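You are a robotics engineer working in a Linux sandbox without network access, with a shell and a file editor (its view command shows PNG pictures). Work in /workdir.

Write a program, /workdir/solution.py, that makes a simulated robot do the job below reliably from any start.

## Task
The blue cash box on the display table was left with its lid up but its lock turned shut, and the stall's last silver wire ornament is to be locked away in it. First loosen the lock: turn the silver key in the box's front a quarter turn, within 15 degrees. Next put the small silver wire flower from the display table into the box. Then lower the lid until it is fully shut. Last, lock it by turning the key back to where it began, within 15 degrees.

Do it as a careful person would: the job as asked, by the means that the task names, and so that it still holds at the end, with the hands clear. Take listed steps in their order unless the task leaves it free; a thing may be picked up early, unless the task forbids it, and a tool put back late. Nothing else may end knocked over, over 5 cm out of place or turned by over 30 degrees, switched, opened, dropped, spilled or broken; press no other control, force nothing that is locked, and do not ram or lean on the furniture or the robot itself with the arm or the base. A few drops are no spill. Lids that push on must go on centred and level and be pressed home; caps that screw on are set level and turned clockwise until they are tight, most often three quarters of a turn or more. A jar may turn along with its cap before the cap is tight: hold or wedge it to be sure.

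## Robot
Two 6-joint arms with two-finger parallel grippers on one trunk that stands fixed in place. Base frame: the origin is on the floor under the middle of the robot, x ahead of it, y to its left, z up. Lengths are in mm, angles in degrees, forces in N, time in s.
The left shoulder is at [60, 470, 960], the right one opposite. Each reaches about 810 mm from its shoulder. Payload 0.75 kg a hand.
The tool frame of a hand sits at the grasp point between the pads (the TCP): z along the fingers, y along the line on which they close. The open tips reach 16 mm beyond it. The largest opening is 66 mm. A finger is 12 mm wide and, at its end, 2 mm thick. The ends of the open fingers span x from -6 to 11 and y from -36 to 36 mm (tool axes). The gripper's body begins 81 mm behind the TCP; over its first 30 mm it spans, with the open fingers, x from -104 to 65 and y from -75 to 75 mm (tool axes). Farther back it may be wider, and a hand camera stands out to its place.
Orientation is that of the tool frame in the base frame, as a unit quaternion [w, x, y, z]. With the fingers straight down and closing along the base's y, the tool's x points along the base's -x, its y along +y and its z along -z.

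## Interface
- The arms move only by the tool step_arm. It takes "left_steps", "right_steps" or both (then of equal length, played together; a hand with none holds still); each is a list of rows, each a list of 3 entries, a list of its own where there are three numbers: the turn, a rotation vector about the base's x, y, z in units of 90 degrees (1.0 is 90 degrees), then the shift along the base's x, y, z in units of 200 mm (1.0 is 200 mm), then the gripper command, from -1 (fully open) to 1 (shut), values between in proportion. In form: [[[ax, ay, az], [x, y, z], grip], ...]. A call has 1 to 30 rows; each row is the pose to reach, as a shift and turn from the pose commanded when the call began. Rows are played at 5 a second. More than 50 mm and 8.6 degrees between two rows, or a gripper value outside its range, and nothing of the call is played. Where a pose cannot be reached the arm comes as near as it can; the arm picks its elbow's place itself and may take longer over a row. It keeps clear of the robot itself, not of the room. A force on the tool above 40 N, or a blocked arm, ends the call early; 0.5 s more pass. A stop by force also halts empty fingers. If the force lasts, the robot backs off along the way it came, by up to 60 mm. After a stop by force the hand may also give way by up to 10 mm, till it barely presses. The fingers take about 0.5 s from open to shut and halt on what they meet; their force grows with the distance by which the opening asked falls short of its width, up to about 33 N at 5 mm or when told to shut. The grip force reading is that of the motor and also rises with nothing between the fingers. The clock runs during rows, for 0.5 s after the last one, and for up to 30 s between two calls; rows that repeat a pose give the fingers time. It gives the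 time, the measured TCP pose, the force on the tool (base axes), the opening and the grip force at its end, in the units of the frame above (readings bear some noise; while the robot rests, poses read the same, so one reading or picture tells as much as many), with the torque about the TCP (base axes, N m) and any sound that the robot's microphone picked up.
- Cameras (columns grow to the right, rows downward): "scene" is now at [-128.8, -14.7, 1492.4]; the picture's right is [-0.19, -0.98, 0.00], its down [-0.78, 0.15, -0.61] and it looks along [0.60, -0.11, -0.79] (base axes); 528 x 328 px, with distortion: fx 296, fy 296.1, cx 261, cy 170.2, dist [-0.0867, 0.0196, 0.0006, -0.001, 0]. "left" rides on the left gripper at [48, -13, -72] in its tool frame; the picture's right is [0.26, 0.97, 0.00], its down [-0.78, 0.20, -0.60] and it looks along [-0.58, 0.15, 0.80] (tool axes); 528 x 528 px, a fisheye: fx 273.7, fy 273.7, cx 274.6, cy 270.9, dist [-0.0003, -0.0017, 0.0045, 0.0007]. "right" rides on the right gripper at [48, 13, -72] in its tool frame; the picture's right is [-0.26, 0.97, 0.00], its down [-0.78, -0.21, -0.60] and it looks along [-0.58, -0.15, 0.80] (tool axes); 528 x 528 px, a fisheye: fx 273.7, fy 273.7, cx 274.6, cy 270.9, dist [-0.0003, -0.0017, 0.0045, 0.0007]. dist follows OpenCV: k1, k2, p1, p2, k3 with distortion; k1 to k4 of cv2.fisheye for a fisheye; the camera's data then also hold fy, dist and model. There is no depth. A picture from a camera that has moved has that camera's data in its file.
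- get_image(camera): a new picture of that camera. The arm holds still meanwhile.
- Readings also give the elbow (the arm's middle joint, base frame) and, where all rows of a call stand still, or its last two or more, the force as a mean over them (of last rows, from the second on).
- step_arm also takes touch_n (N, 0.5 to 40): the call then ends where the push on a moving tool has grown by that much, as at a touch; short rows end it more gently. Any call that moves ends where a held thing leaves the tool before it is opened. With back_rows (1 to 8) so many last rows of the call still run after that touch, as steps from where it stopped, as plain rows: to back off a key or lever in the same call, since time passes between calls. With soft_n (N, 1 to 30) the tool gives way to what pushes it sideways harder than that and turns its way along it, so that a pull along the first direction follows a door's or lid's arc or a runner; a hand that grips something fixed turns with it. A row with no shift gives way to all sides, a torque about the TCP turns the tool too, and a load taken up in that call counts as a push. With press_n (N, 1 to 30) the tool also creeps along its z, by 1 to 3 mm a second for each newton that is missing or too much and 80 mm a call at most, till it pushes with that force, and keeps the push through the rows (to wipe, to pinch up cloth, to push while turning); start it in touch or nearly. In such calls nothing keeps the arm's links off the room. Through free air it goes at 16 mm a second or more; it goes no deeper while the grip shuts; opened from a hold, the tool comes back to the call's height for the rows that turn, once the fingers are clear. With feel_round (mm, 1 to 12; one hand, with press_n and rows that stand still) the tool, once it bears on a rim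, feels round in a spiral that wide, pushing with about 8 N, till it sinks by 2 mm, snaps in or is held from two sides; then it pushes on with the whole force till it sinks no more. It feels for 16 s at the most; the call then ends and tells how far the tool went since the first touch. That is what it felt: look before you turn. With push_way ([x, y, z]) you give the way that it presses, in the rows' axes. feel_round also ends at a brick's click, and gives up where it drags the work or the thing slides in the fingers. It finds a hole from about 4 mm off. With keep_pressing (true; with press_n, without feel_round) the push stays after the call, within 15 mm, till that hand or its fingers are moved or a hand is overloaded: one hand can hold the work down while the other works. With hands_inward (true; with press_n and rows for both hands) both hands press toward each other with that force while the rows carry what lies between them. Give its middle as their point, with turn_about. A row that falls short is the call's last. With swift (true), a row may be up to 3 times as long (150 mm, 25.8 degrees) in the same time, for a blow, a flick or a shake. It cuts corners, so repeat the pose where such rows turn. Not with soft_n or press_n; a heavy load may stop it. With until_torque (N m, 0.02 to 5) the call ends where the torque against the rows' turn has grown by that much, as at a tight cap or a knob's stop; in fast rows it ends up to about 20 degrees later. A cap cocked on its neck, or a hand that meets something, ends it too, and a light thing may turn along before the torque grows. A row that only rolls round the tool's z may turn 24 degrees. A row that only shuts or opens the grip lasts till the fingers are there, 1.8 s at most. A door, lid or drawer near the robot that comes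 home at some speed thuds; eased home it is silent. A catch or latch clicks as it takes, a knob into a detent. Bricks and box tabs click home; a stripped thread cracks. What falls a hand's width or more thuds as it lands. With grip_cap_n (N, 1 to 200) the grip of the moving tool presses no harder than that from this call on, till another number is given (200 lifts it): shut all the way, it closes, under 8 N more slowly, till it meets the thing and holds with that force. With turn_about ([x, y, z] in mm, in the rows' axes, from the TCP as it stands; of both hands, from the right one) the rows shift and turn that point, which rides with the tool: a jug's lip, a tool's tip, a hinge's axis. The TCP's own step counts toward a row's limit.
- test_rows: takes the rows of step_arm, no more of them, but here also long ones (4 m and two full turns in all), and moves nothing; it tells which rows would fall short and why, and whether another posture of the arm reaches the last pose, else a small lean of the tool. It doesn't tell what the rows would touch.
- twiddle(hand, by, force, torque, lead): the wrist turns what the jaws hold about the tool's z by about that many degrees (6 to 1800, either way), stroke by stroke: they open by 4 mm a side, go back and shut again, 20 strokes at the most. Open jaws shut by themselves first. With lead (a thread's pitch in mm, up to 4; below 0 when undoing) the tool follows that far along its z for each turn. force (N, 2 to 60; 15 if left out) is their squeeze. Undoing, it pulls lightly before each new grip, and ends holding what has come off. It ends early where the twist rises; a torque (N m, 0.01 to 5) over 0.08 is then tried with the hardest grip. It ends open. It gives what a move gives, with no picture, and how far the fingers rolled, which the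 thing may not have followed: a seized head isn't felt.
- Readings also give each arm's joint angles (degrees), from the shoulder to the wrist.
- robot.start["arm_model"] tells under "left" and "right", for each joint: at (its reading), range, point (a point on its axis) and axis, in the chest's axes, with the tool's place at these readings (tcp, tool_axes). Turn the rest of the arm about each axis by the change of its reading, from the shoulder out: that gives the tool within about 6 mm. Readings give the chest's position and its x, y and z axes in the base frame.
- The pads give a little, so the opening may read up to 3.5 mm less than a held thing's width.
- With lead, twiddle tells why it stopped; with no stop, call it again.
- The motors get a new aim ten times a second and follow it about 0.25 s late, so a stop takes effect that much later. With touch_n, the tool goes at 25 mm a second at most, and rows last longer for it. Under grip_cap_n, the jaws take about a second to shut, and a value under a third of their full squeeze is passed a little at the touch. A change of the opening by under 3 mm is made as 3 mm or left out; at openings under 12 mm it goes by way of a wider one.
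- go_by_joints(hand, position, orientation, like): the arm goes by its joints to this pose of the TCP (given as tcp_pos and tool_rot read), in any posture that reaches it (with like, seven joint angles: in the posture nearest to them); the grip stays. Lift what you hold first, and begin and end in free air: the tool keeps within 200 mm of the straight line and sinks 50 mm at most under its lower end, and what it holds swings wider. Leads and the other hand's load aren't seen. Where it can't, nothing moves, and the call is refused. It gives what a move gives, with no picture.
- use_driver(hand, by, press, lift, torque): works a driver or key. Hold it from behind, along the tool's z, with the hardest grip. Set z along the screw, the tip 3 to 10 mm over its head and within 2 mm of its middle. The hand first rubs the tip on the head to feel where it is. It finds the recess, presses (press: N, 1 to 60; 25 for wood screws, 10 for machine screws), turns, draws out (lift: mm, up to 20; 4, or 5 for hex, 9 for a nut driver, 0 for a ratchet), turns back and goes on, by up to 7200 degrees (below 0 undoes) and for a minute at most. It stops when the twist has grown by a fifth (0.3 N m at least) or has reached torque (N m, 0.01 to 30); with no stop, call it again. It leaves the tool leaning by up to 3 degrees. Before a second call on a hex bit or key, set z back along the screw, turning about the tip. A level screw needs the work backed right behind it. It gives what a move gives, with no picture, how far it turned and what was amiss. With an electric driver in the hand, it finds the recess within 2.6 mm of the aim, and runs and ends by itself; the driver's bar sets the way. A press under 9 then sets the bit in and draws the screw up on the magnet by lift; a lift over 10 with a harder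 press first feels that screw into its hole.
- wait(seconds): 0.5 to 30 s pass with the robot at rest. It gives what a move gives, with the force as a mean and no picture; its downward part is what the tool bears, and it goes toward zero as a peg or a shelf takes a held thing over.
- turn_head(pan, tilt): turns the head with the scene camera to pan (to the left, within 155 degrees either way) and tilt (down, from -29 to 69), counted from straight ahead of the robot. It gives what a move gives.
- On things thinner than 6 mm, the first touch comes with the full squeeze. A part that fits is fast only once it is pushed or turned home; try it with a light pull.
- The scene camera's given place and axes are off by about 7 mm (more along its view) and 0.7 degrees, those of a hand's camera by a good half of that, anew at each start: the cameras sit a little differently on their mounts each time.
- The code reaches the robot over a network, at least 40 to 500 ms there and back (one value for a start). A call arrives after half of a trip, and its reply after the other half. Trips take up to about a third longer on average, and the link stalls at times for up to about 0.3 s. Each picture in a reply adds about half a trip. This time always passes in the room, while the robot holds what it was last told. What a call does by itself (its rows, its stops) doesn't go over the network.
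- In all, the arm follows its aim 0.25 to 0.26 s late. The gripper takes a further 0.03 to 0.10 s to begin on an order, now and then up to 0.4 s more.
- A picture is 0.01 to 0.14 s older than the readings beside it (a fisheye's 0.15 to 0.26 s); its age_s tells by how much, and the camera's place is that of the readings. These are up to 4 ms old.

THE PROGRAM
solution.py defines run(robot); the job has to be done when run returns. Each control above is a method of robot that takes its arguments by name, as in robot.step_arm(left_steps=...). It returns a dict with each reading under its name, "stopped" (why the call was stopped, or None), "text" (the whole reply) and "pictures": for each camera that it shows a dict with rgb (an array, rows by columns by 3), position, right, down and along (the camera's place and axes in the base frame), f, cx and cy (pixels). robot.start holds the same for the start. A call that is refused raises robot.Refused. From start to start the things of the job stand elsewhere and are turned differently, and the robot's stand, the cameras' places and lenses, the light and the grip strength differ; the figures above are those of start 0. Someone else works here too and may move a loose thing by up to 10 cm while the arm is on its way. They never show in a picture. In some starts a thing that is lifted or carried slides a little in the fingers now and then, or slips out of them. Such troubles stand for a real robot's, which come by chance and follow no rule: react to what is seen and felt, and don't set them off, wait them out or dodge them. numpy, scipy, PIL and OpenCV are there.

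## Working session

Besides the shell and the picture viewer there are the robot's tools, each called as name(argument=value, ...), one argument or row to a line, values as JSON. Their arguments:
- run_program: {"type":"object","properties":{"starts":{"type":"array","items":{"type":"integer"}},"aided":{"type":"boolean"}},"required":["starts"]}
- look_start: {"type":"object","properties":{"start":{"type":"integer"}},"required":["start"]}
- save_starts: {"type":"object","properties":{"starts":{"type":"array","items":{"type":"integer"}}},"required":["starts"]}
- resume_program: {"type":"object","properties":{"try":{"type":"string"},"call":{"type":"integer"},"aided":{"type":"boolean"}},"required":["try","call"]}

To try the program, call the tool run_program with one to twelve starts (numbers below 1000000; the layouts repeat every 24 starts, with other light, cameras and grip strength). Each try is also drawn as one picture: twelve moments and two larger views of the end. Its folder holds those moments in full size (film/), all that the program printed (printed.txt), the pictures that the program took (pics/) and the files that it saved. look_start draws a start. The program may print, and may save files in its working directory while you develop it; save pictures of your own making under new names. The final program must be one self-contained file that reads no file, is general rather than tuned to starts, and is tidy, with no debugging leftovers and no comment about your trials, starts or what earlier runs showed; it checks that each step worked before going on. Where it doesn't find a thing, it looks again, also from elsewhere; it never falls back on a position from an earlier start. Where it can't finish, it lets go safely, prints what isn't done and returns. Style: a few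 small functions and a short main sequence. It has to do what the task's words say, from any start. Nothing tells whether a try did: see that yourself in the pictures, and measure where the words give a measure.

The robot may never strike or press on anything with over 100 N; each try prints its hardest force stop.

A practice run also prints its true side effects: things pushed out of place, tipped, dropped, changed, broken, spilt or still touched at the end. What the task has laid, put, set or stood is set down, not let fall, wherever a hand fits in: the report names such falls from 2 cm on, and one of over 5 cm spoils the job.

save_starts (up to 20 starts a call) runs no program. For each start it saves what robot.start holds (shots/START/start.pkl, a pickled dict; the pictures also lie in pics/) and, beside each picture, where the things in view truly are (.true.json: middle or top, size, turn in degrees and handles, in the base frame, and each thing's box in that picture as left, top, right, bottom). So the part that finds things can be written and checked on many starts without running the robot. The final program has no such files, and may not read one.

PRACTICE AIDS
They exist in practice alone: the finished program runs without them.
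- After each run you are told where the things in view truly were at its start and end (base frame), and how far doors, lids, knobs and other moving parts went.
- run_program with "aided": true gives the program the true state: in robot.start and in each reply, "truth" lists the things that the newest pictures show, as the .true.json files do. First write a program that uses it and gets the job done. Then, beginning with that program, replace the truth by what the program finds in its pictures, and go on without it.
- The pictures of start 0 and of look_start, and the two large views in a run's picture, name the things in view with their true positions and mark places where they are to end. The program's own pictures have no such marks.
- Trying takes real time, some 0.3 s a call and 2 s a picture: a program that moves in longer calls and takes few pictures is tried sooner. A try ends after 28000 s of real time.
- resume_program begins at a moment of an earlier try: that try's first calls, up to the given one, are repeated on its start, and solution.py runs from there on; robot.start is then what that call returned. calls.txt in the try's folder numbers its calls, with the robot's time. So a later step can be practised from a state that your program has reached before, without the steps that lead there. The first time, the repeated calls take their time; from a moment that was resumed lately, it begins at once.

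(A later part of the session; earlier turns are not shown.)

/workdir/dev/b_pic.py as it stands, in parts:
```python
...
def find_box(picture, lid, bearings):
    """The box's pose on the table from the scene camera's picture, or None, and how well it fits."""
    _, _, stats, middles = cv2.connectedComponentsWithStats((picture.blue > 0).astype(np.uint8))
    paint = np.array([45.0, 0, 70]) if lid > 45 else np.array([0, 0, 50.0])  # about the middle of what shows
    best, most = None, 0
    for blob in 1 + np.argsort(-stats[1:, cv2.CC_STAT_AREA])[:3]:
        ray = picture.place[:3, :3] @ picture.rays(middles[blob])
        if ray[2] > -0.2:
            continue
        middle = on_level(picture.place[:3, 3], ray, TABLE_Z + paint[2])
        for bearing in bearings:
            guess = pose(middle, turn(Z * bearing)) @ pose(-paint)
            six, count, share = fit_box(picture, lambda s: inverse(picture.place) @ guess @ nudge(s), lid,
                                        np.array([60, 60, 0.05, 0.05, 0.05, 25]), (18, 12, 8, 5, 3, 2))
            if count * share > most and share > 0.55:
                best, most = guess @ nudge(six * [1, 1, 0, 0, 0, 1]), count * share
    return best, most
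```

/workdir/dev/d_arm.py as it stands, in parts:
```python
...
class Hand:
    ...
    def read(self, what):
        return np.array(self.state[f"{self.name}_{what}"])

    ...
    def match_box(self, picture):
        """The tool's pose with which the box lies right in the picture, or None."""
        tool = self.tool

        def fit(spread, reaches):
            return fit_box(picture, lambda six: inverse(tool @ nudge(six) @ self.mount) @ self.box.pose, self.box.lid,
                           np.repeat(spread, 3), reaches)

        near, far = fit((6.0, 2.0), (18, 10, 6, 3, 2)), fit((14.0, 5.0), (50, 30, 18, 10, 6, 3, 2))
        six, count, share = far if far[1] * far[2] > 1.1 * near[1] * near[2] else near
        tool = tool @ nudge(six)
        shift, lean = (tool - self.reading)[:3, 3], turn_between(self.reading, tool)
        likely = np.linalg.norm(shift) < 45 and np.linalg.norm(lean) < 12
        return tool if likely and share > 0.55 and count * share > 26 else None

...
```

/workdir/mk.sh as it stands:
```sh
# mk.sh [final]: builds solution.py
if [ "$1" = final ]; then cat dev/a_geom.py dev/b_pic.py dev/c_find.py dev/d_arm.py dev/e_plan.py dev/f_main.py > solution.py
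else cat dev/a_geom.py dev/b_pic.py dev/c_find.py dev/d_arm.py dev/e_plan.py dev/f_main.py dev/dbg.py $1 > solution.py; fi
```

```bash
cd /workdir && cat dev/f_main.py; cat dev/dbg.py; cat lg.sh lf.sh
```

```text
# ---------------------------------------------------------------- the steps

def park(hand):
    """Takes the hand up and back to where it is out of the scene camera's view."""
    rest = pose([280, 300 * hand.side, 1050], tool_axes(-Z, -X))
    if hand.tool[0, 3] > 400:
        up = raised(hand.tool, np.clip(950 - hand.tool[2, 3], 0, 80))
        with suppress(Failure):
            hand.move(pose(-20 * X) @ up, pose([400 - up[0, 3], 0, 30]) @ up, stride=40)
    hand.shift, hand.lean = np.zeros(3), np.eye(3)
    if distance(hand.tool, rest) > 60:
        hand.travel(rest)
    hand.set_grip(OPENING)


def approach(hand, target, distances):
    """Nears a pose at the box along the fingers, looking at each of these distances; gives the pose as last seen."""
    planned = hand.box.pose
    relative = inverse(planned) @ target
    for way in distances:
        hand.move(drawn_back(hand.box.pose @ relative, way), stride=15 + way / 4)
        hand.look()
        if distance(hand.box.pose, planned) > 20:
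            raise Failure("the box has been moved")
        hand.settle(drawn_back(hand.box.pose @ relative, way), within=2 + way / 15)
    return hand.box.pose @ relative


def roll_to_click(hand, start, goal):
    """Rolls the key to near its goal, and on in small steps till the lock clicks; tells whether it did."""
    step = 8 if goal else -8
    hand.try_move(hand.tool @ pose(axes=turn(Z * (start - goal + 3 * step))), until_torque=0.4)
    hand.clicked = False
    for _ in range(6):
        if not hand.clicked:
            hand.try_move(hand.tool @ pose(axes=turn(-Z * step)), until_torque=0.4)
    return hand.clicked


def turn_key(hands, box, goal):
    hand, yaw, pitch = plan_key(hands, box, goal)
    grip = key_grip(box, box.key, yaw, pitch)
    hand.travel(raised(drawn_back(grip, 110), 40))
    hand.look()
    if distance(key_grip(box, box.key, yaw, pitch), grip) > 20:
        raise Failure("the box has been moved")
    hand.set_grip(30)
    try:
        approach(hand, key_grip(box, box.key, yaw, pitch), (70, 30, 0))
        hand.set_grip(0, force=15)
        if hand.opening > 16:
            box.key = 90 - box.key
            raise Failure("the key lies across the fingers")
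        if hand.opening < 1 or not roll_to_click(hand, box.key, goal):
            raise Failure("the key has not turned")
        box.key = goal
    finally:
        hand.set_grip(30)
        hand.try_move(drawn_back(hand.tool, 40), stride=15)


def survey(box, flower):
    """Looks for the flower round the box; gives the hand that saw it and its view, or None if it lies in the box."""
    last_seen = [] if flower.pose is None else [spot_under(flower.pose)[:2]]
    for hand in flower.hands:
        around = [[box.front + ahead, box.pose[1, 3] + hand.side * aside]
                  for ahead, aside in ((30, 225), (-20, 50), (30, 370), (90, 260))]
        for spot in (np.append(place, TABLE_Z) for place in last_seen + around):
            if view_of(hand, spot) is None:
                continue
            hand.travel(view_of(hand, spot))
            view = hand.look(insist=False), hand.to_camera()
            if flower.carried and wire_inside(*view, box.pose) > 100:
                return None
            rest = find_flower(*view, spot, 120)
            if rest is not None:
                flower.pose = rest
                return hand, view
        park(hand)
    raise Failure("the flower is nowhere to be seen")


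def find_obstacles(hand, box, spot, views):
    """Points on the box and on what else stands round the spot, which the hand also looks at from right above."""
    above = view_of(hand, spot * [0, 1, 1] + [min(spot[0] + 110, 690), 65 * hand.side, 0])
    if above is not None:
        hand.travel(above)
        views = views + [(hand.photograph(), hand.to_camera())]
    return np.vstack([find_clutter(views, spot, box), box.edges()])


def pick_flower(hand, flower, bearing, pitch, opening):
    """Nears the flower, looking at it anew on the way, and pinches it."""
    hand.move(flower_approach(flower_grip(flower.pose, bearing, pitch))[0])
    for way in (90, 45, 0):
        hand.move(drawn_back(flower_grip(flower.pose, bearing, pitch), way), stride=15 + way / 4)
        spot = spot_under(flower.pose)
        rest = find_flower(hand.photograph(), hand.to_camera(), spot, 0, range(-12, 13, 3))
        if rest is None or np.linalg.norm(spot_under(rest) - spot) > 15 + way / 4:
            raise Failure("the flower is not where it was")
        flower.pose = rest
        hand.set_grip(opening if way < 90 else OPENING)
        hand.settle(drawn_back(flower_grip(rest, bearing, pitch), way), within=2 + way / 15)
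    hand.set_grip(0, force=12)
    flat = bearing + (90 if hand.opening > 20 else 0)
    flower.pose = turn_about(hold_point(rest), Z * (flat - bearing_of(rest[:3, 0]))) @ rest


def set_inside(hand, release, gap):
    """Carries the flower over the box's rim and down to its floor; takes it back if that cannot be done."""
    grip = hand.tool
    try:
        hand.move(raised(grip, 72), stride=15)
        above = approach(hand, raised(release, 65 - gap), (30, 0))
    except Failure:
        if hand.holding:
            hand.move(raised(grip, 80), raised(grip, 2), stride=15)
        raise
    hand.follow([raised(above, gap - 65)], stride=12)


def carry_flower(hand, other, box, flower, obstacles):
    """Takes the held flower into the box, or else along the table to where a hand can get a better hold of it."""
    grip = hand.tool
    release, gap = plan_release(hand, box, grip, flower.pose)
    taker = other if gap > 18 and not flower.handed_over else hand
    move = plan_aside(hand, taker, box, grip, flower.pose, obstacles) if taker is other or hand.opening > 20 else None
    if move is not None:
        hand.move(raised(grip, 10), raised(move @ grip, 10), move @ grip, stride=15)
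        flower.pose = move @ flower.pose
        if taker is other:
            flower.hands, flower.handed_over = [other, hand], True
    elif gap < 42:
        flower.carried = True
        set_inside(hand, release, gap)
    else:
        raise Failure("the inside of the box is out of reach")


def stow_flower(box, flower):
    scene = Picture(box.robot.get_image(camera="scene")["pictures"]["scene"])
    seen = survey(box, flower)
    if seen is None:
        return
    hand, view = seen
    other = next(other for other in flower.hands if other is not hand)
    obstacles = find_obstacles(hand, box, spot_under(flower.pose), [view, (scene, inverse(scene.place))])
    way = plan_pick(hand, flower.pose, obstacles)
    if way is None:
        flower.hands = [other, hand]
        raise Failure(f"the flower is out of the {hand.name} hand's reach")
    try:
        pick_flower(hand, flower, *way)
        carry_flower(hand, other, box, flower, obstacles)
    finally:
        hand.set_grip(min(OPENING, max(LET_GO, hand.opening + 12)))
        hand.try_move(raised(hand.tool, 45), raised(drawn_back(hand.tool, 50), 65), stride=18)
    hand.set_grip(OPENING)
    if not flower.carried or wire_inside(hand.look(insist=False), hand.to_camera(), box.pose) < 100:
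        raise Failure("the flower is not in the box yet")


def draw_lid_down(hand, box, way):
    """Draws the lid over, lowers it on one finger till it rests on the box, and takes the finger from under it."""
    approach(hand, lid_arc(box, *way)[0], (100, 50))
    arc, lower_tip = lid_arc(box, *way), pose(Y * OPENING / 2 - TIP)
    box.possible_lids = [0, 80, 92, LID_OPEN]
    try:
        hand.follow(arc, stride=15)
        for x, z in ((-91, 62), (-93, 48), (-125, 48)):
            hand.follow([pose(apply(box.pose, [x, LIP_HOLD, z]), arc[-1][:3, :3]) @ lower_tip], stride=5)
        box.lid = 0
    finally:
        hand.try_move(drawn_back(hand.tool, 50))


def shut_lid(hand, box):
    way = plan_lid(hand, box)
    hand.travel(drawn_back(lid_arc(box, *way)[0], 110))
    if box.lid:
        draw_lid_down(hand, box, way)
    if lid_seam(hand.look(), hand.to_camera() @ box.pose, 2)[3].mean() < 0.6:
        raise Failure("the lid is not shut")
    box.possible_lids = [0]


def attempt(name, step, hands, box):
    """Tries a step, each time from rest and after a new look at the box; tells whether it worked."""
    for _ in range(7):
        try:
            for hand in hands:
                park(hand)
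            box.search()
            step()
            return True
        except Failure as trouble:
            print(f"{name}: {trouble}")
    return False


def run(robot):
    box = Box(robot)
    hands = left, right = Hand(robot, "left", box), Hand(robot, "right", box)
    flower = Flower([right, left])
    for hand in hands:
        hand.calibrate(robot.start["pictures"][hand.name])
    steps = [("Unlocking the box", lambda: turn_key(hands, box, 90)),
             ("Putting the flower in", lambda: stow_flower(box, flower)),
             ("Shutting the lid", lambda: shut_lid(left, box)),
             ("Locking the box", lambda: turn_key(hands, box, 0))]
    while steps and attempt(*steps[0], hands, box):
        steps.pop(0)
    for hand in hands:
        with suppress(Failure):
            park(hand)
    for name, _ in steps:
        print("Not done:", name)
# ---- debugging hooks (development only)
import pickle,time
np.set_printoptions(precision=1,suppress=True,linewidth=200)
DBG={'n':0}
_print=print
def log(*a):
    with open('log.txt','a') as f: _print(*a,file=f)
_call=Hand.call
def _dcall(self,control,**a):
    r=_call(self,control,**a)
    o={k:v for k,v in a.items() if 'steps' not in k and k not in('position','orientation','like','hand')}
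    extra=[l for l in self.state['text'].split('\n') if not any(l.startswith(p) for p in('time','left_','right_','chest','head','left joints allow','right joints allow','stopped'))]
    log(f"  [{self.state['time']:.1f}] {self.name[0]} {control} {o or ''} box-rel",apply(inverse(pose() if self.box.pose is None else self.box.pose),self.tool[:3,3]),'q',self.joints.round(),'w',self.opening,self.read('grasp_force'),'F',self.read('force').round(),'M',self.read('moment'),r or '',extra or '')
    return r
Hand.call=_dcall
def _snap(self):
    r=self.robot.get_image(camera=self.name);data=r['pictures'][self.name]
    DBG['n']+=1
    pickle.dump(dict(pic=data,cam=self.name,tool=self.tool,reading=self.reading,mount=self.mount,box=self.box.pose,lid=self.box.lid,key=self.box.key,opening=self.opening,truth=r.get('truth'),joints=self.joints,time=self.state['time']),open(f"h{DBG['n']:02d}_{self.name}.pkl",'wb'))
    log('  photo',DBG['n']);_tr(r)
    return data
def _dphoto(self):
    data=_snap(self)
    if self.mount is None:
        log('MSG no mount');self.calibrate(data)
    picture=Picture(data);hide_gripper(picture,self.mount,self.opening)
    return picture
Hand.photograph=_dphoto
_grip=Hand.set_grip
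def _dgrip(self,opening,force=200):
    if self.grip==0 and opening and self.box.key==90 and self.box.lid and force==200 and DBG.get('pinch'): _snap(self)
    DBG['pinch']=force==12
    _grip(self,opening,force)
Hand.set_grip=_dgrip
_follow=Hand.follow
def _dfollow(self,path,stride):
    if len(path)>3: self.move(path[0],stride=stride);_snap(self)
    _follow(self,path,stride)
    if len(path)>3: _snap(self)
Hand.follow=_dfollow
_fit=fit_box
def fit_box(*a,**k):
    r=_fit(*a,**k)
    if a[0].fisheye: log('    fit',r[0],r[1],round(r[2],2))
    return r
_loc=Box.locate
def _dloc(self,*a):
    r=_loc(self,*a);log('  locate',r,self.pose is not None and (self.pose[:3,3],round(bearing_of(self.pose[:3,0]),1)),self.lid);return r
Box.locate=_dloc
def _wrap(name,fmt=lambda r:r):
    f=globals()[name]
    def g(*a,**k):
        t=time.process_time();r=f(*a,**k);log('  >',name,None if r is None else fmt(r),f'({time.process_time()-t:.1f}s)');return r
    globals()[name]=g
_wrap('plan_key',lambda r:(r[0].name,r[1:]));_wrap('plan_pick',lambda r:np.array(r));_wrap('plan_lid');_wrap('wire_inside')
_wrap('find_flower',lambda r:(spot_under(r),round(bearing_of(r[:3,0])),round(float(r[2,2]),1),round(DBG['like'],2)))
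_wrap('plan_release',lambda r:(r[0][:3,3],round(bearing_of(r[0][:3,2])),round(np.degrees(np.arcsin(-r[0][2,2]))),r[1]))
_wrap('plan_aside',lambda r:round(bearing_of(r[:3,0])))
_mf=match_flower
def match_flower(*a):
    r=_mf(*a)
    if a[3]==30: DBG['like']=0
    else: DBG['like']=max(DBG['like'],r[0]);log('      like',round(r[0],2)) if r[0]<0.57 and DBG['like']<0.57 else 0
    return r
_seam=lid_seam
def lid_seam(*a):
    r=_seam(*a)
    if a[2]==2: log('    seam',len(r[3]),round(r[3].mean(),2) if len(r[3]) else '-')
    return r
_fc=find_clutter
def find_clutter(views,spot,box):
    r=_fc(views,spot,box);pickle.dump((r,spot,box.pose),open(f"clutter{DBG['n']:02d}.pkl",'wb'));log('  clutter',len(r),len(views));return r
def _tr(r):
    T={t['name']:t for t in r.get('truth') or []}
    if T: log('    TRUTH',{k[-6:]:[v[x] for x in('centre','yaw','now','tilt') if x in v][(1 if 'now' in v else 0):] for k,v in T.items() if 'box' in k or 'wire' in k or 'roses' in k})
def print(*a):
    log('MSG',*a);_print(*a)
# lg.sh RUN: brief log;  lf.sh full
grep -v "step_arm\|go_by\|  fit\|seam" runs/$1/log.txt | sed 's/np\.\(float64\|int64\)//g; s/array//g; s/\.0\b//g' | cut -c1-170
sed 's/np\.\(float64\|int64\)//g; s/array//g; s/step_arm//; s/box-rel//; s/ M \[[^]]*\]//; s/\.0\b//g' runs/$1/log.txt | grep -n "" | sed -n "$2p" | cut -c1-190
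```

```bash
cd /workdir && cat t48.py; echo ------; cat t49.py; echo -----; cat t46.py; ls shots | wc -l; ls runs | tail -15
```

```text
for f in ('a_geom','b_pic','c_find','d_arm','e_plan','tl'): exec(open(f'/workdir/dev/{f}.py').read())
import json
def ldp(f):
    d=json.load(open(f[:-3]+'json'));d['rgb']=np.array(Image.open(f).convert('RGB'));return d
if __name__=='__main__':
  out=[]
  for f in sys.argv[1:]:
    p=Picture(ldp(f));print(find_box(p,105,range(-60,61,20))[1])
    out+=[show(p,S=2)[:450,150:900],np.array(Image.fromarray((np.clip(p.blue,-1,1)*127+128).astype(np.uint8)).convert('RGB').resize((1056,656)))[:450,150:900]]
  mont(out,'view/a.png',2,1)
------
exec(open('t48.py').read().split("if __name__")[0])
import re
np.set_printoptions(precision=1)
def fb(picture, lid, bearings,spread):
    _, _, stats, middles = cv2.connectedComponentsWithStats((picture.blue > 0).astype(np.uint8))
    paint = np.array([45.0, 0, 70]) if lid > 45 else np.array([0, 0, 50.0])
    res=[]
    for k,blob in enumerate(1 + np.argsort(-stats[1:, cv2.CC_STAT_AREA])[:3]):
        ray = picture.place[:3, :3] @ picture.rays(middles[blob])
        if ray[2] > -0.2: continue
        middle = on_level(picture.place[:3, 3], ray, TABLE_Z + paint[2])
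        for bearing in bearings:
            guess = pose(middle, turn(Z * bearing)) @ pose(-paint)
            six, count, share = fit_box(picture, lambda s: inverse(picture.place) @ guess @ nudge(s), lid,np.array(spread), (18, 12, 8, 5, 3, 2))
            res.append((count*share,count,share,guess@nudge(six),k))
    return max(res,key=lambda r:r[0]),max([r[0] for r in res if r[4]>0],default=0)
for d in sorted(glob.glob('runs/01[678]*'))[int(sys.argv[1])::2]:
    f=sorted(glob.glob(d+'/pics/*scene.png'))[1]
    h=pickle.load(open(glob.glob(d+'/h01*')[0],'rb'));B=boxT([t for t in h['truth'] if t['name']=='cash box'][0])@pose(-3*X)
    p=Picture(ldp(f));line=d[5:]
    for sp in ([60,60,.05,.05,.05,25],[60,60,10,.05,.05,25],[60,60,10,.7,.7,25]):
        r,o=fb(p,105,(0,20,40),sp)
        line+=f" | {r[1]} {r[2]:.2f} o{o:.0f} {(r[3]-B)[:3,3]} {bearing_of(r[3][:3,0])-bearing_of(B[:3,0]):.1f}"
    print(line,flush=True)
-----
for f in ('a_geom','b_pic','c_find','d_arm','e_plan','tl'): exec(open(f'/workdir/dev/{f}.py').read())
from kin import load,truth
np.set_printoptions(precision=0)
class R: pass
for s in range(int(sys.argv[1]),24,2):
    rs=np.random.RandomState(s)
    r=R();r.start=load(s);T=truth(s)
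    B=boxT(T['cash box'])@pose(-3*X);line='';edge=B[0,3]-(100 if s!=23 else 101)
    F=np.array([*T['wire flower']['centre'][:2],740.])
    for k in range(3):
        while 1:
            a=rs.uniform(0,360);b=pose(heading(a)*rs.uniform(40,100))@B@pose(axes=turn(Z*rs.uniform(-12,12)))
            fl=apply(inverse(b),F)
            if apply(b,[[-85,125,0],[-85,-125,0]])[:,0].min()>(465 if s!=23 else 515) and (abs(fl[0])>115 or abs(fl[1])>155): break
        if k==0: b=B
        box=Box(r);box.pose=b;box.front=min(B[0,3],b[0,3])-45
        L,Rr=Hand(r,'left',box),Hand(r,'right',box)
        rest=flower_at_rest(F,T['wire flower']['yaw'],0);ob=box.edges()
        w=plan_pick(Rr,rest,ob);grip=flower_grip(rest,*w[:2])
        rl,gap=plan_release(Rr,box,grip,rest)
        line+=f" | {b[0,3]:.0f},{b[1,3]:.0f},{bearing_of(b[:3,0]):.0f} gap{gap:.0f} r{Rr.room_along([rl,raised(rl,65-min(gap,65))]):.0f}"
        if gap>18:
            rest=flower_at_rest(F,w[0],0)
            m=plan_aside(Rr,L,box,grip,rest,ob)
            if m is None: line+=' NOASIDE'
            else:
                r2=m@rest;w2=plan_pick(L,r2,ob);g2=flower_grip(r2,*w2[:2])
                line+=f" -> {spot_under(r2)[:2]} m{pick_merit(L,r2,ob,*w2):.0f} gap{plan_release(L,box,g2,r2)[1]:.0f}"
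    print(s,F[:2],line,flush=True)
28
017_start48
017_start52
017_start71
018_start109
018_start110
018_start111
018_start112
018_start114
018_start116
018_start43
018_start53
018_start54
018_start57
018_start60
018_start71
```

```bash
cd /workdir && python - <<'E'
import re
p='dev/b_pic.py';s=open(p).read()
s=s.replace("np.array([60, 60, 0.05, 0.05, 0.05, 25])","np.array([60, 60, 10, 0.05, 0.05, 25])").replace("best, most = None, 0\n","best, most = None, 70\n")
open(p,'w').write(s)
p='dev/d_arm.py';s=open(p).read()
s=s.replace("np.linalg.norm(shift) < 45","np.linalg.norm(shift) < 55")
open(p,'w').write(s)
E
cat dev/tl.py t13.py t44.py; grep -n "photo\|plan_lid" runs/018_start114/log.txt | cut -c1-150; sh lf.sh 018_start114 '1,400' | tail -60
```

```text
import pickle,glob,sys,time
sys.path.insert(0,'/workdir')
from mont import mont
from PIL import Image,ImageDraw
import numpy as np
np.set_printoptions(precision=2,suppress=True,linewidth=200)
def toolT(d,h):
    w,x,y,z=d[h+'_tool_rot'];return pose(d[h+'_tcp_pos'],Rotation.from_quat([x,y,z,w]).as_matrix())
def boxT(b): return pose([b['centre'][0],b['centre'][1],740],turn(Z*(b['yaw']+90)))
def show(pic,pts=(),S=1,crop=None,mask=False,lines=(),col=(255,0,0),gamma=1):
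    a=pic.rgb.copy()
    if gamma!=1: a=255*(a/255)**gamma
    if mask: a[pic.free==0]*=[1,.6,.6]
    im=Image.fromarray(a.astype(np.uint8));im=im.resize((im.width*S,im.height*S),Image.BICUBIC);D=ImageDraw.Draw(im)
    for u,v in (np.array(pts).reshape(-1,2)+.5)*S-.5: D.ellipse([u-1,v-1,u+1,v+1],fill=col)
    for L in lines: D.line([tuple(x) for x in (np.array(L)+.5)*S-.5],fill=(255,255,0))
    if crop: im=im.crop([c*S for c in crop])
    return np.array(im)
import pickle,glob,sys
from mont import mont
d=sys.argv[1];ns=[int(x) for x in sys.argv[2].split(',')]
fs=[pickle.load(open(glob.glob(f'{d}/h{n:02d}_*.pkl')[0],'rb'))['pic']['rgb'] for n in ns]
mont(fs,sys.argv[3] if len(sys.argv)>3 else 'view/a.png',3,1)
for f in ('a_geom','b_pic','c_find','d_arm','e_plan','tl'): exec(open(f'/workdir/dev/{f}.py').read())
out=[]
for n in sys.argv[2].split(','):
    h=pickle.load(open(glob.glob(f'runs/{sys.argv[1]}/h{int(n):02d}*')[0],'rb'))
    p=Picture(h['pic']);hide_gripper(p,h['mount'],h['opening'])
    tc=lambda six:inverse(h['tool']@nudge(six)@h['mount'])@h['box']
    six,c,s=fit_box(p,tc,h['lid'],np.repeat((6.,2.),3),(18,10,6,3,2));print(six,c,s)
    for x in (six*0,six):
        pts,nr,tg,fd=box_marks(p,tc(x),h['lid'],2)
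        E=p.project(apply(tc(x),block_edges(box_blocks(h['lid']))[0]))
        im=Image.fromarray(show(p,E,S=2,mask=True,col=(255,255,0)));D=ImageDraw.Draw(im)
        for u,v in (p.project(apply(tc(x),pts))+.5)*2-.5: D.ellipse([u-2,v-2,u+2,v+2],fill=(255,0,0))
        out.append(np.array(im)[:700])
mont(out,'view/a.png',2,1)
6:  photo 1
12:  photo 2
18:  photo 3
25:  photo 4
42:  photo 5
48:  photo 6
54:  photo 7
58:  photo 8
62:  photo 9
70:  photo 10
77:  photo 11
83:  photo 12
88:  photo 13
96:  > plan_lid ((13, 102, -30, 48), -5) (0.3s)
99:  photo 14
105:  photo 15
111:  photo 16
114:  photo 17
120:  photo 18
137:  photo 19
145:  photo 20
152:  photo 21
160:  photo 22
117:  [98.9] l    [-86.5  23.4  99.2] q [ 58.  50.  77. -79.  60.  26.] w 64.5 0.1 F [-13.  23.  16.]  
118:  [101.1] l    [-103.8   24.6   98.8] q [ 60.  50.  79. -79.  62.  30.] w 62.8 0 F [ 20. -12.  14.]  
119:  [102] l    [-172.6   28.1   96.9] q [ 68.  47.  83. -73.  65.  30.] w 66 0.1 F [  8. -16. -10.]  ['heard: thud']
120:  photo 18
121:    TRUTH {'ox key': [89.7], 'flower': [[527, -4, 764], 44, 0], 'sh box': [[515, 86, 768], -59, 0], 'ox lid': [-0], ' roses': [[585, 409, 813], -90, 0]}
122:    seam 38 0.97
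123:    fit [ 0.2 17.8  0.1 -2.9  0.   6.2] 37 0.27
124:    seam 38 0.97
125:    fit [ 0.1 17.1 -0.1 -3.2  0.1  6.2] 37 0.27
126:  locate True (([511.8,  84.2, 740. ]), (29.2)) 0
127:    seam 31 0.9
128:    fit [ 1.3  0.3 21.4 -1.8  0.1  0.2] 58 0.76
129:    seam 30 0.87
130:    fit [-1.7  0.4 22.9 -1.6  0.3  0.2] 56 0.75
131:    seam 31 0.87
132:  [104.9] l    [-106.1   38.3  192.9] q [ 71.  34.  84. -67.  72.  19.] w 66 0.1 F [  6. -14.  -6.]  
133:  [106.9] l go_by_joints   [-95.7 297.9 303.3] q [ 38. -14. 108.  -0.  87.  37.] w 66 0 F [ 12. -10.   4.]  
134:  locate True (([514.7,  84.6, 740. ]), (29.6)) 0
135:  > plan_key ('right', (0, 39)) (0.2s)
136:  [112.3] r go_by_joints   [-209.1   -3.2  142. ] q [  70.   24.  108.  -81.   31. -162.] w 66 0 F [-1. -4.  4.]  
137:  photo 19
138:    TRUTH {'ox key': [89.7], 'sh box': [[515, 86, 768], -59, 0], 'ox lid': [-0], ' roses': [[585, 409, 813], -90, 0]}
139:    seam 37 0.95
140:    fit [-10.1   2.4   0.3   0.2  -2.5   6.7] 135 0.91
141:    seam 37 0.95
142:    fit [-10.1   2.5   0.4   0.3  -2.5   6.7] 135 0.91
143:  [113.8] r  {'grip_cap_n': 200}  [-207.3  -12.1  144.4] q [  70.   24.  108.  -82.   31. -162.] w 30 0.1 F [-1. -0.  4.]  
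144:  [115] r    [-181.4   -4.9   77.1] q [  67.   36.  104.  -98.   26. -152.] w 30 0.2 F [-4. -9.  6.]  
145:  photo 20
146:    TRUTH {'ox key': [89.7], 'sh box': [[515, 86, 768], -59, 0], 'ox lid': [-0], ' roses': [[585, 409, 813], -90, 0]}
147:    seam 13 1
148:    fit [ 1.   8.   0.7  2.  -1.6 -0.2] 71 0.77
149:    seam 13 1
150:    fit [ 1.2  8.5  1.1  2.3 -1.8 -0.2] 72 0.77
151:  [116.2] r    [-146.5   -0.7   55. ] q [  65.   42.   98. -112.   25. -140.] w 30 0 F [ -6. -10.   7.]  
152:  photo 21
153:    TRUTH {'ox key': [89.7], 'sh box': [[515, 86, 768], -59, 0], 'ox lid': [-0], ' roses': [[585, 409, 813], -90, 0]}
154:    seam 11 1
155:    fit [-1.2 -2.1 -1.8 -0.6  0.7  0. ] 77 0.84
156:    seam 11 1
157:    fit [-1.2 -2.3 -2.  -0.7  0.8  0. ] 77 0.84
158:  [117.2] r    [-144.9    1.7   55.8] q [  65.   43.   96. -107.   25. -146.] w 30 0 F [ -4. -11.   6.]  
159:  [118.2] r    [-122.9   -1.5   35.4] q [  63.   48.   91. -107.   24. -146.] w 30 0.1 F [ -7. -10.   7.]  
160:  photo 22
161:    TRUTH {'ox key': [89.7], 'sh box': [[515, 86, 768], -59, 0], 'ox lid': [-0], ' roses': [[585, 409, 813], -90, 0]}
162:    seam 8 1
163:    fit [-0.3  1.3  3.   4.3 -0.9 -0.7] 53 0.7
164:    seam 8 1
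165:    fit [-0.3  1.4  2.9  4.4 -1.1 -0.8] 53 0.7
166:  [119.2] r    [-123.8    0.1   34.2] q [  64.   48.   93. -121.   27. -132.] w 30 0.1 F [3. 3. 4.]  
167:  [120] r    [-123.7    0.6   36.1] q [  64.   48.   94. -122.   28. -132.] w 30 0.1 F [ 5.  7. -3.]  
168:  [122.8] r  {'grip_cap_n': 15}  [-123.6    0.7   37.6] q [  64.   48.   94. -122.   28. -131.] w 7 15.5 F [2. 5. 1.]  
169:  [126.7] r  {'until_torque': 0.4}  [-126.3    2.5   37.7] q [  65.   48.   93. -116.   29.  -70.] w 4.2 15.4 F [-6. -5.  5.]  
170:  [127.9] r  {'until_torque': 0.4}  [-125.5    2.5   39.1] q [  65.   48.   93. -115.   29.  -62.] w 3.5 12.9 F [ -7. -11.   7.]  
171:  [129.4] r  {'until_torque': 0.4}  [-123.9    2.4   40.8] q [  65.   48.   92. -114.   29.  -55.] w 2.8 14.1 F [ -9. -12.   6.]  
172:  [130.4] r  {'until_torque': 0.4}  [-123.3    2.7   41. ] q [  65.   48.   92. -114.   29.  -48.] w 2.2 13.3 F [ -8. -17.   8.]  ['heard: click']
173:  [131.5] r  {'grip_cap_n': 200}  [-122.1    3.5   42. ] q [  65.   48.   92. -114.   29.  -48.] w 30.2 0.1 F [-5. -8.  7.]  
174:  [132.8] r    [-150.4    2.7   66.5] q [  67.   42.   99. -113.   31.  -48.] w 30.2 0.1 F [ 6. 11. -9.]  
175:  [135.8] r go_by_joints   [-391.6 -217.9  302.1] q [ 38. -14. 108.  -0.  87.  38.] w 30.2 0 F [ 7.  6. -1.]  
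176:  [136.9] r  {'grip_cap_n': 200}  [-392.  -217.8  302.8] q [ 38. -14. 108.  -0.  87.  38.] w 66 0.1 F [7. 7. 2.]  
```

```bash
cd /workdir && for r in 018_start114 018_start53 018_start54 018_start57 018_start60 018_start43 018_start110 018_start111 018_start112; do echo == $r; n=$(grep -n plan_lid runs/$r/log.txt | tail -1 | cut -d: -f1); sh lf.sh $r "$n,$((n+32))" | grep -v "TRUTH\|seam" ; done | cut -c1-140 | head -230
```

```text
== 018_start114
96:  > plan_lid ((13, 102, -30, 48), -5) (0.3s)
97:  [83.9] l go_by_joints   [ 77.9 135.4 262.5] q [ 25.  24.  76. -14.  41. -21.] w 66 0.1 F [-18.   8.  -3.]  
98:  [84.7] l    [ 88.6 129.9 263.6] q [ 25.  26.  74. -15.  40. -21.] w 66 0.1 F [-19.   9.  -2.]  
99:  photo 14
101:    fit [ 1.   9.   2.7  3.7  0.9 -6.1] 102 0.77
102:    fit [ 1.3  8.4  2.1  3.5  0.8 -6.1] 98 0.74
103:  [86] l    [ 89.7 128.4 264.1] q [ 27.  25.  78. -22.  36. -19.] w 66 0.1 F [ 22. -11.   2.]  
104:  [87.1] l    [115.9 116.2 227.8] q [ 26.  32.  73. -23.  33. -19.] w 66 0.1 F [-19.   8.   0.]  
105:  photo 15
107:    fit [ 3.5 -3.1 -8.7 -2.6 -1.3 -0.5] 98 0.74
108:    fit [ 3.7 -3.4 -8.9 -2.7 -1.3 -0.6] 96 0.73
109:  [88.2] l    [117.8 113.5 227. ] q [ 25.  36.  66. -17.  38. -25.] w 66 0 F [-22.   9.  -3.]  
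110:  [89.7] l    [145.8  96.5 188.3] q [ 24.  46.  55. -16.  40. -27.] w 66 0.1 F [-23.  10.  -1.]  
111:  photo 16
113:  [95.6] l    [-63.1  27.1 106.9] q [ 55.  48.  79. -80.  56.  24.] w 66 0 F [-7. 12.  4.]  
114:  photo 17
116:  [97.4] l    [-85.3  27.9  99.9] q [ 58.  49.  78. -77.  60.  25.] w 66 0 F [-9. 19.  5.]  
117:  [98.9] l    [-86.5  23.4  99.2] q [ 58.  50.  77. -79.  60.  26.] w 64.5 0.1 F [-13.  23.  16.]  
118:  [101.1] l    [-103.8   24.6   98.8] q [ 60.  50.  79. -79.  62.  30.] w 62.8 0 F [ 20. -12.  14.]  
119:  [102] l    [-172.6   28.1   96.9] q [ 68.  47.  83. -73.  65.  30.] w 66 0.1 F [  8. -16. -10.]  ['heard: thud']
120:  photo 18
123:    fit [ 0.2 17.8  0.1 -2.9  0.   6.2] 37 0.27
125:    fit [ 0.1 17.1 -0.1 -3.2  0.1  6.2] 37 0.27
126:  locate True (([511.8,  84.2, 740. ]), (29.2)) 0
128:    fit [ 1.3  0.3 21.4 -1.8  0.1  0.2] 58 0.76
== 018_start53
133:  > plan_lid ((13, 95, -20, 55), -5) (0.3s)
134:  [145.6] l go_by_joints   [ 82.2 114.7 269.9] q [ 22.  25.  70. -16.  54. -32.] w 66 0.1 F [-18.   6.  -4.]  
135:  [146.3] l    [ 92.6 111.  271.1] q [ 21.  26.  69. -15.  53. -33.] w 66 0 F [-19.   6.  -4.]  
136:  photo 20
138:    fit [16.6  4.2 -7.8  0.9 -1.  -1.7] 92 0.68
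139:    fit [17.   2.8 -8.7  0.4 -1.  -1.9] 93 0.68
140:  locate True (([580.6, 156.4, 740. ]), (21.1)) 105
141:    fit [16.6  4.1 -7.9  0.8 -0.9 -1.8] 91 0.67
142:    fit [17.   3.2 -8.5  0.5 -1.  -1.9] 91 0.67
143:  [148.3] l    [ 92.5 111.8 271.8] q [ 24.  30.  64. -19.  55. -31.] w 66 0 F [-21.  11.  -6.]  
144:  [149.3] l    [116.9 102.8 229. ] q [ 22.  37.  60. -18.  52. -32.] w 66 0.1 F [-22.   8.  -2.]  
145:  photo 21
147:    fit [-0.6 -1.  -0.9 -0.6 -0.2 -0.2] 89 0.67
148:    fit [-0.7 -1.  -1.  -0.6 -0.2 -0.2] 88 0.66
149:  [151] l    [145.6  92.3 187. ] q [ 21.  46.  52. -17.  51. -34.] w 66 0.1 F [-26.   9.  -2.]  
150:  photo 22
152:  [156.7] l    [-63.4  27.8 106.8] q [ 52.  43.  88. -79.  55.  30.] w 66 0.1 F [-9. 13.  3.]  
153:  photo 23
155:  [158.7] l    [-87.8  28.1  97.5] q [ 55.  44.  89. -78.  58.  33.] w 66 0 F [1. 2. 2.]  
156:  [159.8] l    [-91.8  21.2  89. ] q [ 56.  46.  88. -79.  58.  34.] w 66 0 F [-8. 10.  7.]  
157:  [161.8] l    [-121.7   25.4   84.4] q [ 59.  45.  90. -77.  60.  36.] w 66 0.1 F [ 11. -12. -11.]  
158:  [162.8] l    [-163.9   27.1  109.3] q [ 64.  40.  93. -73.  64.  36.] w 66 0.1 F [  8. -14. -10.]  
159:  photo 24
162:    fit [-3.7 -5.5  7.8  1.6  1.5  0.2] 115 0.83
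164:    fit [-3.6 -5.8  7.4  1.4  1.5  0.2] 112 0.8
== 018_start54
141:  > plan_lid ((14, 108, -40, 40), -5) (0.3s)
142:  [158.6] l go_by_joints   [ 77.  155.1 250.6] q [ 21.  25.  81.   7.  26. -33.] w 65.7 0 F [-18.   6.  -2.]  
143:  [159.5] l    [ 88.1 149.4 255.1] q [ 21.  27.  78.   8.  26. -34.] w 65.7 0 F [-19.   6.  -2.]  
144:  photo 20
146:    fit [-14.8   0.3   2.8  -0.5  -0.5   0.7] 49 0.38
147:    fit [-22.4 -16.    7.6  -2.8   0.3   0.9] 91 0.72
148:  locate True (([599.7,  68.7, 740. ]), (14.9)) 105
149:    fit [-21.6  -5.7   4.5  -1.3   0.3   1.2] 52 0.41
150:    fit [-22.4 -16.7   7.1  -2.9   0.3   1. ] 89 0.71
151:  [161.6] l    [ 89.5 147.8 257.3] q [ 17.  26.  80.  21.  27. -47.] w 65.7 0.1 F [21. -5. -1.]  
152:  [162.9] l    [114.7 127.1 220.2] q [ 17.  34.  72.  21.  26. -47.] w 65.7 0.1 F [-21.   5.  -1.]  
153:  photo 21
155:    fit [ 4.1  6.7  7.3  1.6 -0.6 -0. ] 77 0.76
156:    fit [ 4.6  6.3  6.5  1.5 -0.4 -0.2] 75 0.74
157:  [164.2] l    [118.9 123.3 223.8] q [ 19.  34.  73.  14.  25. -40.] w 65.7 0 F [21. -6. -2.]  
158:  [165.7] l    [144.3 101.5 189. ] q [ 19.  43.  63.  12.  26. -38.] w 65.7 0 F [-25.   9.  -1.]  
159:  photo 22
161:  [172.5] l    [-63.4  29.  107.8] q [ 53.  44.  84. -77.  50.  26.] w 65.9 1 F [-7. 13.  3.]  
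162:  photo 23
164:  [174.6] l    [-88.4  27.9  97. ] q [ 56.  45.  85. -77.  53.  30.] w 65.9 0.7 F [4. 0. 2.]  
165:  [175.8] l    [-90.2  24.4  84.8] q [ 57.  46.  84. -78.  53.  31.] w 65.9 1.2 F [-11.  16.   4.]  
166:  [177.9] l    [-123.8   20.7   88.9] q [ 60.  45.  86. -76.  55.  34.] w 65.7 0 F [ 10. -16. -10.]  
167:  [178.9] l    [-165.9   23.2  116. ] q [ 65.  40.  90. -73.  59.  34.] w 65.7 0.1 F [  9. -16.  -7.]  
168:  photo 24
171:    fit [-11.3   6.4   4.2  -1.   -4.5  -0.8] 95 0.83
173:    fit [-11.3   6.5   4.5  -0.9  -4.6  -0.8] 94 0.82
== 018_start57
116:  > plan_lid ((14, 108, -40, 40), -5) (0.4s)
117:  [122.8] l go_by_joints   [ 77.1 154.1 250.6] q [  8.  28.  77.  28.  32. -62.] w 65.8 0.1 F [-19.   3.  -1.]  
118:  [123.8] l    [ 86.4 149.4 254.1] q [  8.  29.  75.  30.  31. -63.] w 65.8 0 F [-19.   4.  -2.]  
119:  photo 16
121:    fit [-0.4  6.9  5.2  1.5  1.6  0.4] 108 0.81
122:    fit [ 6.5 -0.7 -4.6 -0.5  1.  -0.4] 103 0.74
123:  [125.7] l    [118.7 123.8 221.8] q [ 10.  37.  68.  29.  28. -61.] w 65.8 0.1 F [-22.   5.  -1.]  
124:  photo 17
126:    fit [ 6.4 -6.  -1.8 -1.3 -1.2 -0.5] 73 0.74
127:    fit [ 6.2 -5.8 -1.5 -1.3 -1.3 -0.4] 74 0.75
128:  [127.5] l    [117.5 125.4 222.2] q [ 10.  38.  65.  27.  31. -59.] w 65.8 0 F [-23.   3.  -3.]  
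129:  [129.1] l    [143.6 101.6 189.7] q [ 11.  48.  52.  24.  33. -55.] w 65.5 0.1 F [-32.   6.  -1.]  
130:  photo 18
132:  [136.3] l    [-64.6  29.5 108.6] q [ 44.  38.  96. -92.  42.  35.] w 66 0.8 F [ 3. -2.  3.]  
133:  photo 19
135:  [138.8] l    [-87.2  25.5  99.9] q [ 47.  39.  97. -91.  45.  38.] w 66 0.6 F [ 5. -1.  2.]  
136:  [140.5] l    [-91.9  23.7  85. ] q [ 48.  40.  97. -93.  45.  40.] w 66 1 F [ 2. -3.  3.]  
137:  [142.7] l    [-121.1   22.6   91. ] q [ 51.  38. 101. -92.  48.  43.] w 65.8 0.1 F [ 11. -11.  -9.]  
138:  [143.9] l    [-163.8   24.9  116.9] q [ 56.  32. 106. -88.  52.  43.] w 65.8 0 F [  9. -11.  -8.]  
139:  photo 20
142:    fit [ 0.7 -4.7  1.  -0.4  3.2 -0.8] 30 0.19
144:    fit [-4.1 15.7  5.  -2.2 -0.1 -0.8] 100 0.88
146:  [146.4] l    [-223.7   33.1  241.6] q [ 66.  13. 110. -73.  61.  27.] w 65.8 0.1 F [  8. -14.  -4.]  
147:  [148.9] l go_by_joints   [-309.4  207.6  298.5] q [ 38. -14. 109.  -0.  87.  38.] w 65.8 0.1 F [ -1.   0. -10.]  
148:  locate True (([625.9, 162.9, 740. ]), (12.2)) 0
== 018_start60
99:  > plan_lid ((13, 95, -20, 55), -5) (0.4s)
100:  [89.6] l go_by_joints   [ 83.4 115.8 270. ] q [ 28.  32.  59. -24.  65. -14.] w 65.7 0.1 F [-21.  11.  -5.]  
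101:  [90.4] l    [ 91.5 110.6 271.3] q [ 27.  33.  57. -24.  64. -15.] w 65.7 0.1 F [-20.  10.  -5.]  
102:  photo 14
104:    fit [-5.2 18.7  6.6 -0.7  1.8  3.6] 70 0.49
105:    fit [-4.9 19.5 12.3 -0.9  0.9  4.5] 130 0.92
106:  locate False (([612.2, 116.4, 740. ]), (33.2)) 105
107:  [92.2] l    [ 92.7 109.7 270.5] q [ 29.  30.  64. -25.  61.  -7.] w 65.7 0.1 F [ 23. -13.   4.]  
108:  [93.4] l    [119.2 105.  229. ] q [ 27.  35.  63. -25.  56.  -8.] w 65.7 0.1 F [-20.  10.  -2.]  
109:  photo 15
111:    fit [-2.6  3.6 -0.1  0.6 -0.1  0.3] 90 0.7
112:    fit [-2.5  3.6 -0.1  0.6 -0.1  0.3] 90 0.7
113:  [95] l    [143.9  92.3 188.9] q [ 26.  42.  59. -26.  54.  -6.] w 65.7 0.1 F [-23.  10.  -1.]  
114:  photo 16
116:  [100.7] l    [-64.5  28.9 103. ] q [ 56.  56.  60. -64.  72.  26.] w 66 0.9 F [-13.  21.   3.]  
117:  photo 17
119:  [102.5] l    [-84.3  26.3  97.8] q [ 58.  59.  56. -62.  77.  26.] w 66 0.8 F [-13.  26.   4.]  
120:  [103.6] l    [-93.6  25.   87. ] q [ 59.  60.  57. -63.  76.  28.] w 65.7 0.1 F [-6. 11.  6.]  ['heard: thud']
121:  [105.4] l    [-123.1   22.4   87. ] q [ 62.  61.  55. -62.  78.  29.] w 65.7 0.1 F [-9. 18.  5.]  
122:  [106.3] l    [-167.9   26.3  108.6] q [ 67.  59.  54. -60.  84.  28.] w 65.7 0.1 F [-1.  2. -8.]  
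123:  photo 18
126:    fit [ 9.4  0.1  2.9 -1.   0.1 -1.5] 134 0.86
128:    fit [ 9.3  0.   2.8 -1.   0.1 -1.4] 134 0.86
130:  [108.1] l    [-208.8   61.3  218.5] q [ 72.  46.  58. -58.  92.  23.] w 65.7 0 F [ 10. -26.  -3.]  
131:  [110] l go_by_joints   [-176.8  333.4  302.6] q [ 38. -14. 108.  -0.  87.  37.] w 65.7 0 F [10. -9.  5.]  
== 018_start43
135:  > plan_lid ((13, 95, -20, 55), -5) (0.3s)
136:  [161.9] l go_by_joints   [ 82.  115.5 269.8] q [ 24.  24.  72. -19.  56. -26.] w 66 0.1 F [-17.   8.  -3.]  
137:  [162.8] l    [ 91.5 110.5 270.7] q [ 24.  25.  71. -20.  54. -26.] w 66 0.2 F [-18.   8.  -4.]  
138:  photo 20
140:    fit [-7.  -3.8 -6.9  2.4 -1.6 -0.8] 97 0.68
141:    fit [ -6.9  -7.5 -10.2   1.   -1.5  -1.2] 96 0.68
142:  [164.3] l    [ 93.4 111.5 271. ] q [ 24.  26.  72. -23.  53. -24.] w 66 0 F [ 5. -2.  7.]  
143:  [165.5] l    [118.1 103.3 229.5] q [ 23.  32.  69. -24.  50. -24.] w 66 0.1 F [-19.   7.  -2.]  
144:  photo 21
146:    fit [-1.  -1.9  1.1 -0.1 -0.  -0. ] 92 0.68
147:    fit [-0.3 -4.5 -1.2 -1.4 -0.  -0.4] 86 0.64
148:  [167.6] l    [144.9  92.9 187.8] q [ 21.  40.  63. -23.  47. -25.] w 66 0.1 F [-21.   7.   0.]  
149:  photo 22
151:  [173.8] l    [-63.8  28.4 107.3] q [ 53.  43.  89. -78.  60.  33.] w 66 0.2 F [-9. 14.  3.]  
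152:  photo 23
154:  [176.1] l    [-88.1  24.5  99.1] q [ 56.  45.  88. -76.  63.  35.] w 66 0.2 F [-8. 14.  5.]  ['heard: thud']
155:  [177.5] l    [-91.1  25.3  86.7] q [ 57.  46.  88. -77.  62.  37.] w 66 0 F [ 2. -4.  4.]  
156:  [179.6] l    [-122.1   24.9   83.4] q [ 60.  46.  89. -75.  65.  38.] w 66 0 F [  9. -12. -11.]  
157:  [180.9] l    [-164.8   25.8  111.2] q [ 66.  42.  91. -71.  69.  37.] w 66 0 F [  8. -14. -10.]  
158:  photo 24
161:    fit [ 3.6 -8.6 -5.  -0.2  1.  -0.7] 148 0.91
163:    fit [ 3.6 -8.7 -5.  -0.2  1.  -0.7] 148 0.91
165:  [183] l    [-176.7   30.   216.6] q [ 66.  30.  88. -66.  75.  23.] w 66 0.1 F [-1.  2. -8.]  
166:  [185.2] l go_by_joints   [-203.1  260.1  303.9] q [ 38. -14. 108.  -0.  87.  38.] w 66 0 F [10. -9.  4.]  
167:  locate True (([572.6, 142.3, 740. ]), (24)) 0
== 018_start110
95:  > plan_lid ((13, 102, -30, 48), -5) (0.4s)
96:  [91.4] l go_by_joints   [ 77.7 134.9 261. ] q [ 25.  26.  74. -15.  42. -21.] w 65.7 0.1 F [-19.   8.  -4.]  
97:  [92.3] l    [ 89.5 130.4 264.6] q [ 24.  27.  72. -15.  41. -21.] w 65.7 0.1 F [-20.   8.  -4.]  
98:  photo 14
100:    fit [-9.4  7.2  8.4 -0.3  1.8  5.8] 81 0.69
101:    fit [-9.7  7.4  8.6 -0.2  1.9  5.9] 80 0.68
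102:  [93.8] l    [ 90.9 128.5 265. ] q [ 24.  24.  78. -14.  36. -14.] w 65.7 0.1 F [ 22. -10.   2.]  
103:  [95.3] l    [116.7 113.8 226.7] q [ 23.  32.  72. -14.  34. -16.] w 65.7 0 F [-18.   6.   0.]  
104:  photo 15
106:    fit [ 1.3 -5.  -0.8 -1.1 -0.4 -0.5] 95 0.73
107:    fit [ 1.4 -5.1 -0.8 -1.2 -0.4 -0.5] 94 0.72
108:  [96.6] l    [117.  113.2 228.2] q [ 23.  33.  70. -11.  36. -20.] w 65.7 0.1 F [-23.   8.  -3.]  
109:  [98.1] l    [143.8  97.6 188.8] q [ 22.  42.  62. -10.  36. -21.] w 65.7 0 F [-25.  11.  -2.]  
110:  photo 16
112:  [104.2] l    [-63.1  31.5 102.4] q [ 54.  46.  81. -73.  55.  31.] w 66 1.1 F [-12.  17.   4.]  
113:  photo 17
115:  [106.3] l    [-86.5  25.2 102.4] q [ 57.  46.  79. -71.  59.  31.] w 66 0.6 F [-7. 16.  3.]  
116:  [107.8] l    [-93.6  24.4  84.1] q [ 58.  48.  80. -72.  59.  34.] w 66 1.1 F [ 0. -1.  3.]  
117:  [109.7] l    [-122.1   22.7   87. ] q [ 61.  47.  82. -71.  60.  36.] w 65.7 0 F [ 10. -18. -10.]  
118:  [110.8] l    [-163.6   25.9  111.7] q [ 66.  43.  84. -69.  64.  37.] w 65.7 0 F [ 10. -17.  -9.]  
119:  photo 18
122:    fit [-6.5  9.1 -1.6 -1.8 -1.5 -1.6] 95 0.82
124:    fit [-6.4  9.1 -1.7 -1.8 -1.5 -1.6] 95 0.82
126:  [112.7] l    [-198.6   30.8  231.6] q [ 70.  30.  84. -62.  74.  26.] w 65.7 0 F [  4. -11.  -7.]  
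127:  [114.8] l go_by_joints   [-224.1  298.3  303. ] q [ 38. -14. 108.  -0.  87.  37.] w 65.7 0.1 F [ 11. -10.   3.]  
== 018_start111
95:  > plan_lid ((13, 102, -30, 48), -5) (0.4s)
96:  [96.1] l go_by_joints   [ 78.1 134.6 262.1] q [ 26.  28.  71. -14.  43. -21.] w 65.6 0 F [-17.   8.  -2.]  
97:  [97.2] l    [ 89.  129.8 263.5] q [ 26.  29.  68. -14.  42. -23.] w 65.6 0 F [-17.   6.  -2.]  
98:  photo 14
100:    fit [-21.   -3.5  10.2   0.8  -0.2   4.7] 96 0.69
101:    fit [-22.8  -0.   11.9   1.7  -0.2   5.3] 101 0.74
102:  locate True (([595.3,  76.8, 740. ]), (18.3)) 105
103:    fit [-21.3  -3.1  10.5   0.8  -0.2   4.7] 95 0.67
104:    fit [-23.   -0.3  11.5   1.4  -0.2   5.2] 98 0.72
105:  [100.2] l    [ 91.2 130.4 266. ] q [ 24.  25.  75. -15.  39. -17.] w 65.6 0.1 F [18. -9.  2.]  
106:  [101.8] l    [114.9 113.1 227.1] q [ 24.  33.  69. -15.  37. -17.] w 65.6 0.1 F [-15.   6.   0.]  
107:  photo 15
109:    fit [-0.9 -0.2  0.1 -0.5 -0.1 -0.1] 93 0.69
110:    fit [-0.8 -0.3  0.1 -0.5 -0.1 -0.1] 90 0.66
111:  [104] l    [145.3  98.9 188.8] q [ 22.  42.  60. -12.  37. -20.] w 65.6 0 F [-21.   8.  -1.]  
112:  photo 16
114:  [110.5] l    [-64.4  28.2 105.7] q [ 55.  46.  80. -73.  57.  29.] w 65.9 1.1 F [-9. 14.  4.]  
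115:  photo 17
117:  [113] l    [-88.7  27.2  96. ] q [ 58.  47.  80. -72.  60.  31.] w 65.9 0.8 F [-6. 13.  3.]  
118:  [114.4] l    [-90.1  20.   91. ] q [ 58.  48.  80. -73.  59.  34.] w 65.6 0.1 F [-6.  8.  6.]  ['heard: thud']
119:  [116.6] l    [-122.1   26.9   84.4] q [ 62.  48.  82. -72.  62.  36.] w 65.6 0 F [ 10. -15. -10.]  
120:  [117.8] l    [-164.    28.9  110.6] q [ 66.  43.  86. -68.  66.  36.] w 65.6 0.1 F [  8. -14.  -8.]  
121:  photo 18
124:    fit [ 6.6 -1.4 -2.4 -0.2  0.1  0. ] 130 0.83
126:    fit [ 6.6 -1.5 -2.4 -0.2  0.1  0. ] 131 0.84
== 018_start112
129:  > plan_lid ((13, 95, -20, 55), -5) (0.4s)
130:  [122.1] l go_by_joints   [ 82.1 114.6 270. ] q [ 20.  24.  72.  -9.  51. -45.] w 65.5 0 F [-19.   6.  -5.]  
131:  [123.1] l    [ 92.4 111.  271.1] q [ 20.  25.  71.  -9.  50. -46.] w 65.5 0 F [-20.   6.  -4.]  
132:  photo 18
134:    fit [23.6  4.6 -9.5  1.2 -2.3 -1.8] 95 0.66
135:    fit [23.6  4.6 -9.4  1.2 -2.3 -1.8] 94 0.65
136:  locate True (([558.1, 164.6, 740. ]), (12.3)) 105
137:    fit [23.4  4.5 -9.4  1.2 -2.3 -1.8] 94 0.65
138:    fit [ 23.9   3.4 -10.4   0.8  -2.3  -1.9] 94 0.65
139:  [126.1] l    [ 93.4 111.3 271. ] q [ 23.  29.  65. -14.  52. -41.] w 65.5 0.1 F [-22.  10.  -6.]  
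140:  [127.3] l    [120.  102.7 228.7] q [ 22.  37.  60. -14.  51. -42.] w 65.5 0 F [-22.   8.  -3.]  
141:  photo 19
143:    fit [ 0.1 -1.8  0.8 -0.1  0.3  0. ] 87 0.65
144:    fit [ 0.  -1.7  0.7 -0.1  0.3  0.1] 85 0.64
145:  [129.9] l    [142.6  91.7 187.2] q [ 21.  45.  53. -13.  49. -43.] w 65.5 0.1 F [-19.   8.  -0.]  
146:  photo 20
148:  [136.4] l    [-67.6  29.4 108.1] q [ 52.  37. 101. -90.  49.  38.] w 66 0.7 F [ 1. -2.  4.]  
149:  photo 21
151:  [138.6] l    [-84.7  27.  100. ] q [ 55.  38. 102. -88.  52.  39.] w 65.8 0.7 F [ 4. -1.  3.]  
152:  [140.2] l    [-93.1  22.6  87. ] q [ 56.  39. 102. -89.  52.  42.] w 65.5 0.1 F [1. 2. 6.]  
```

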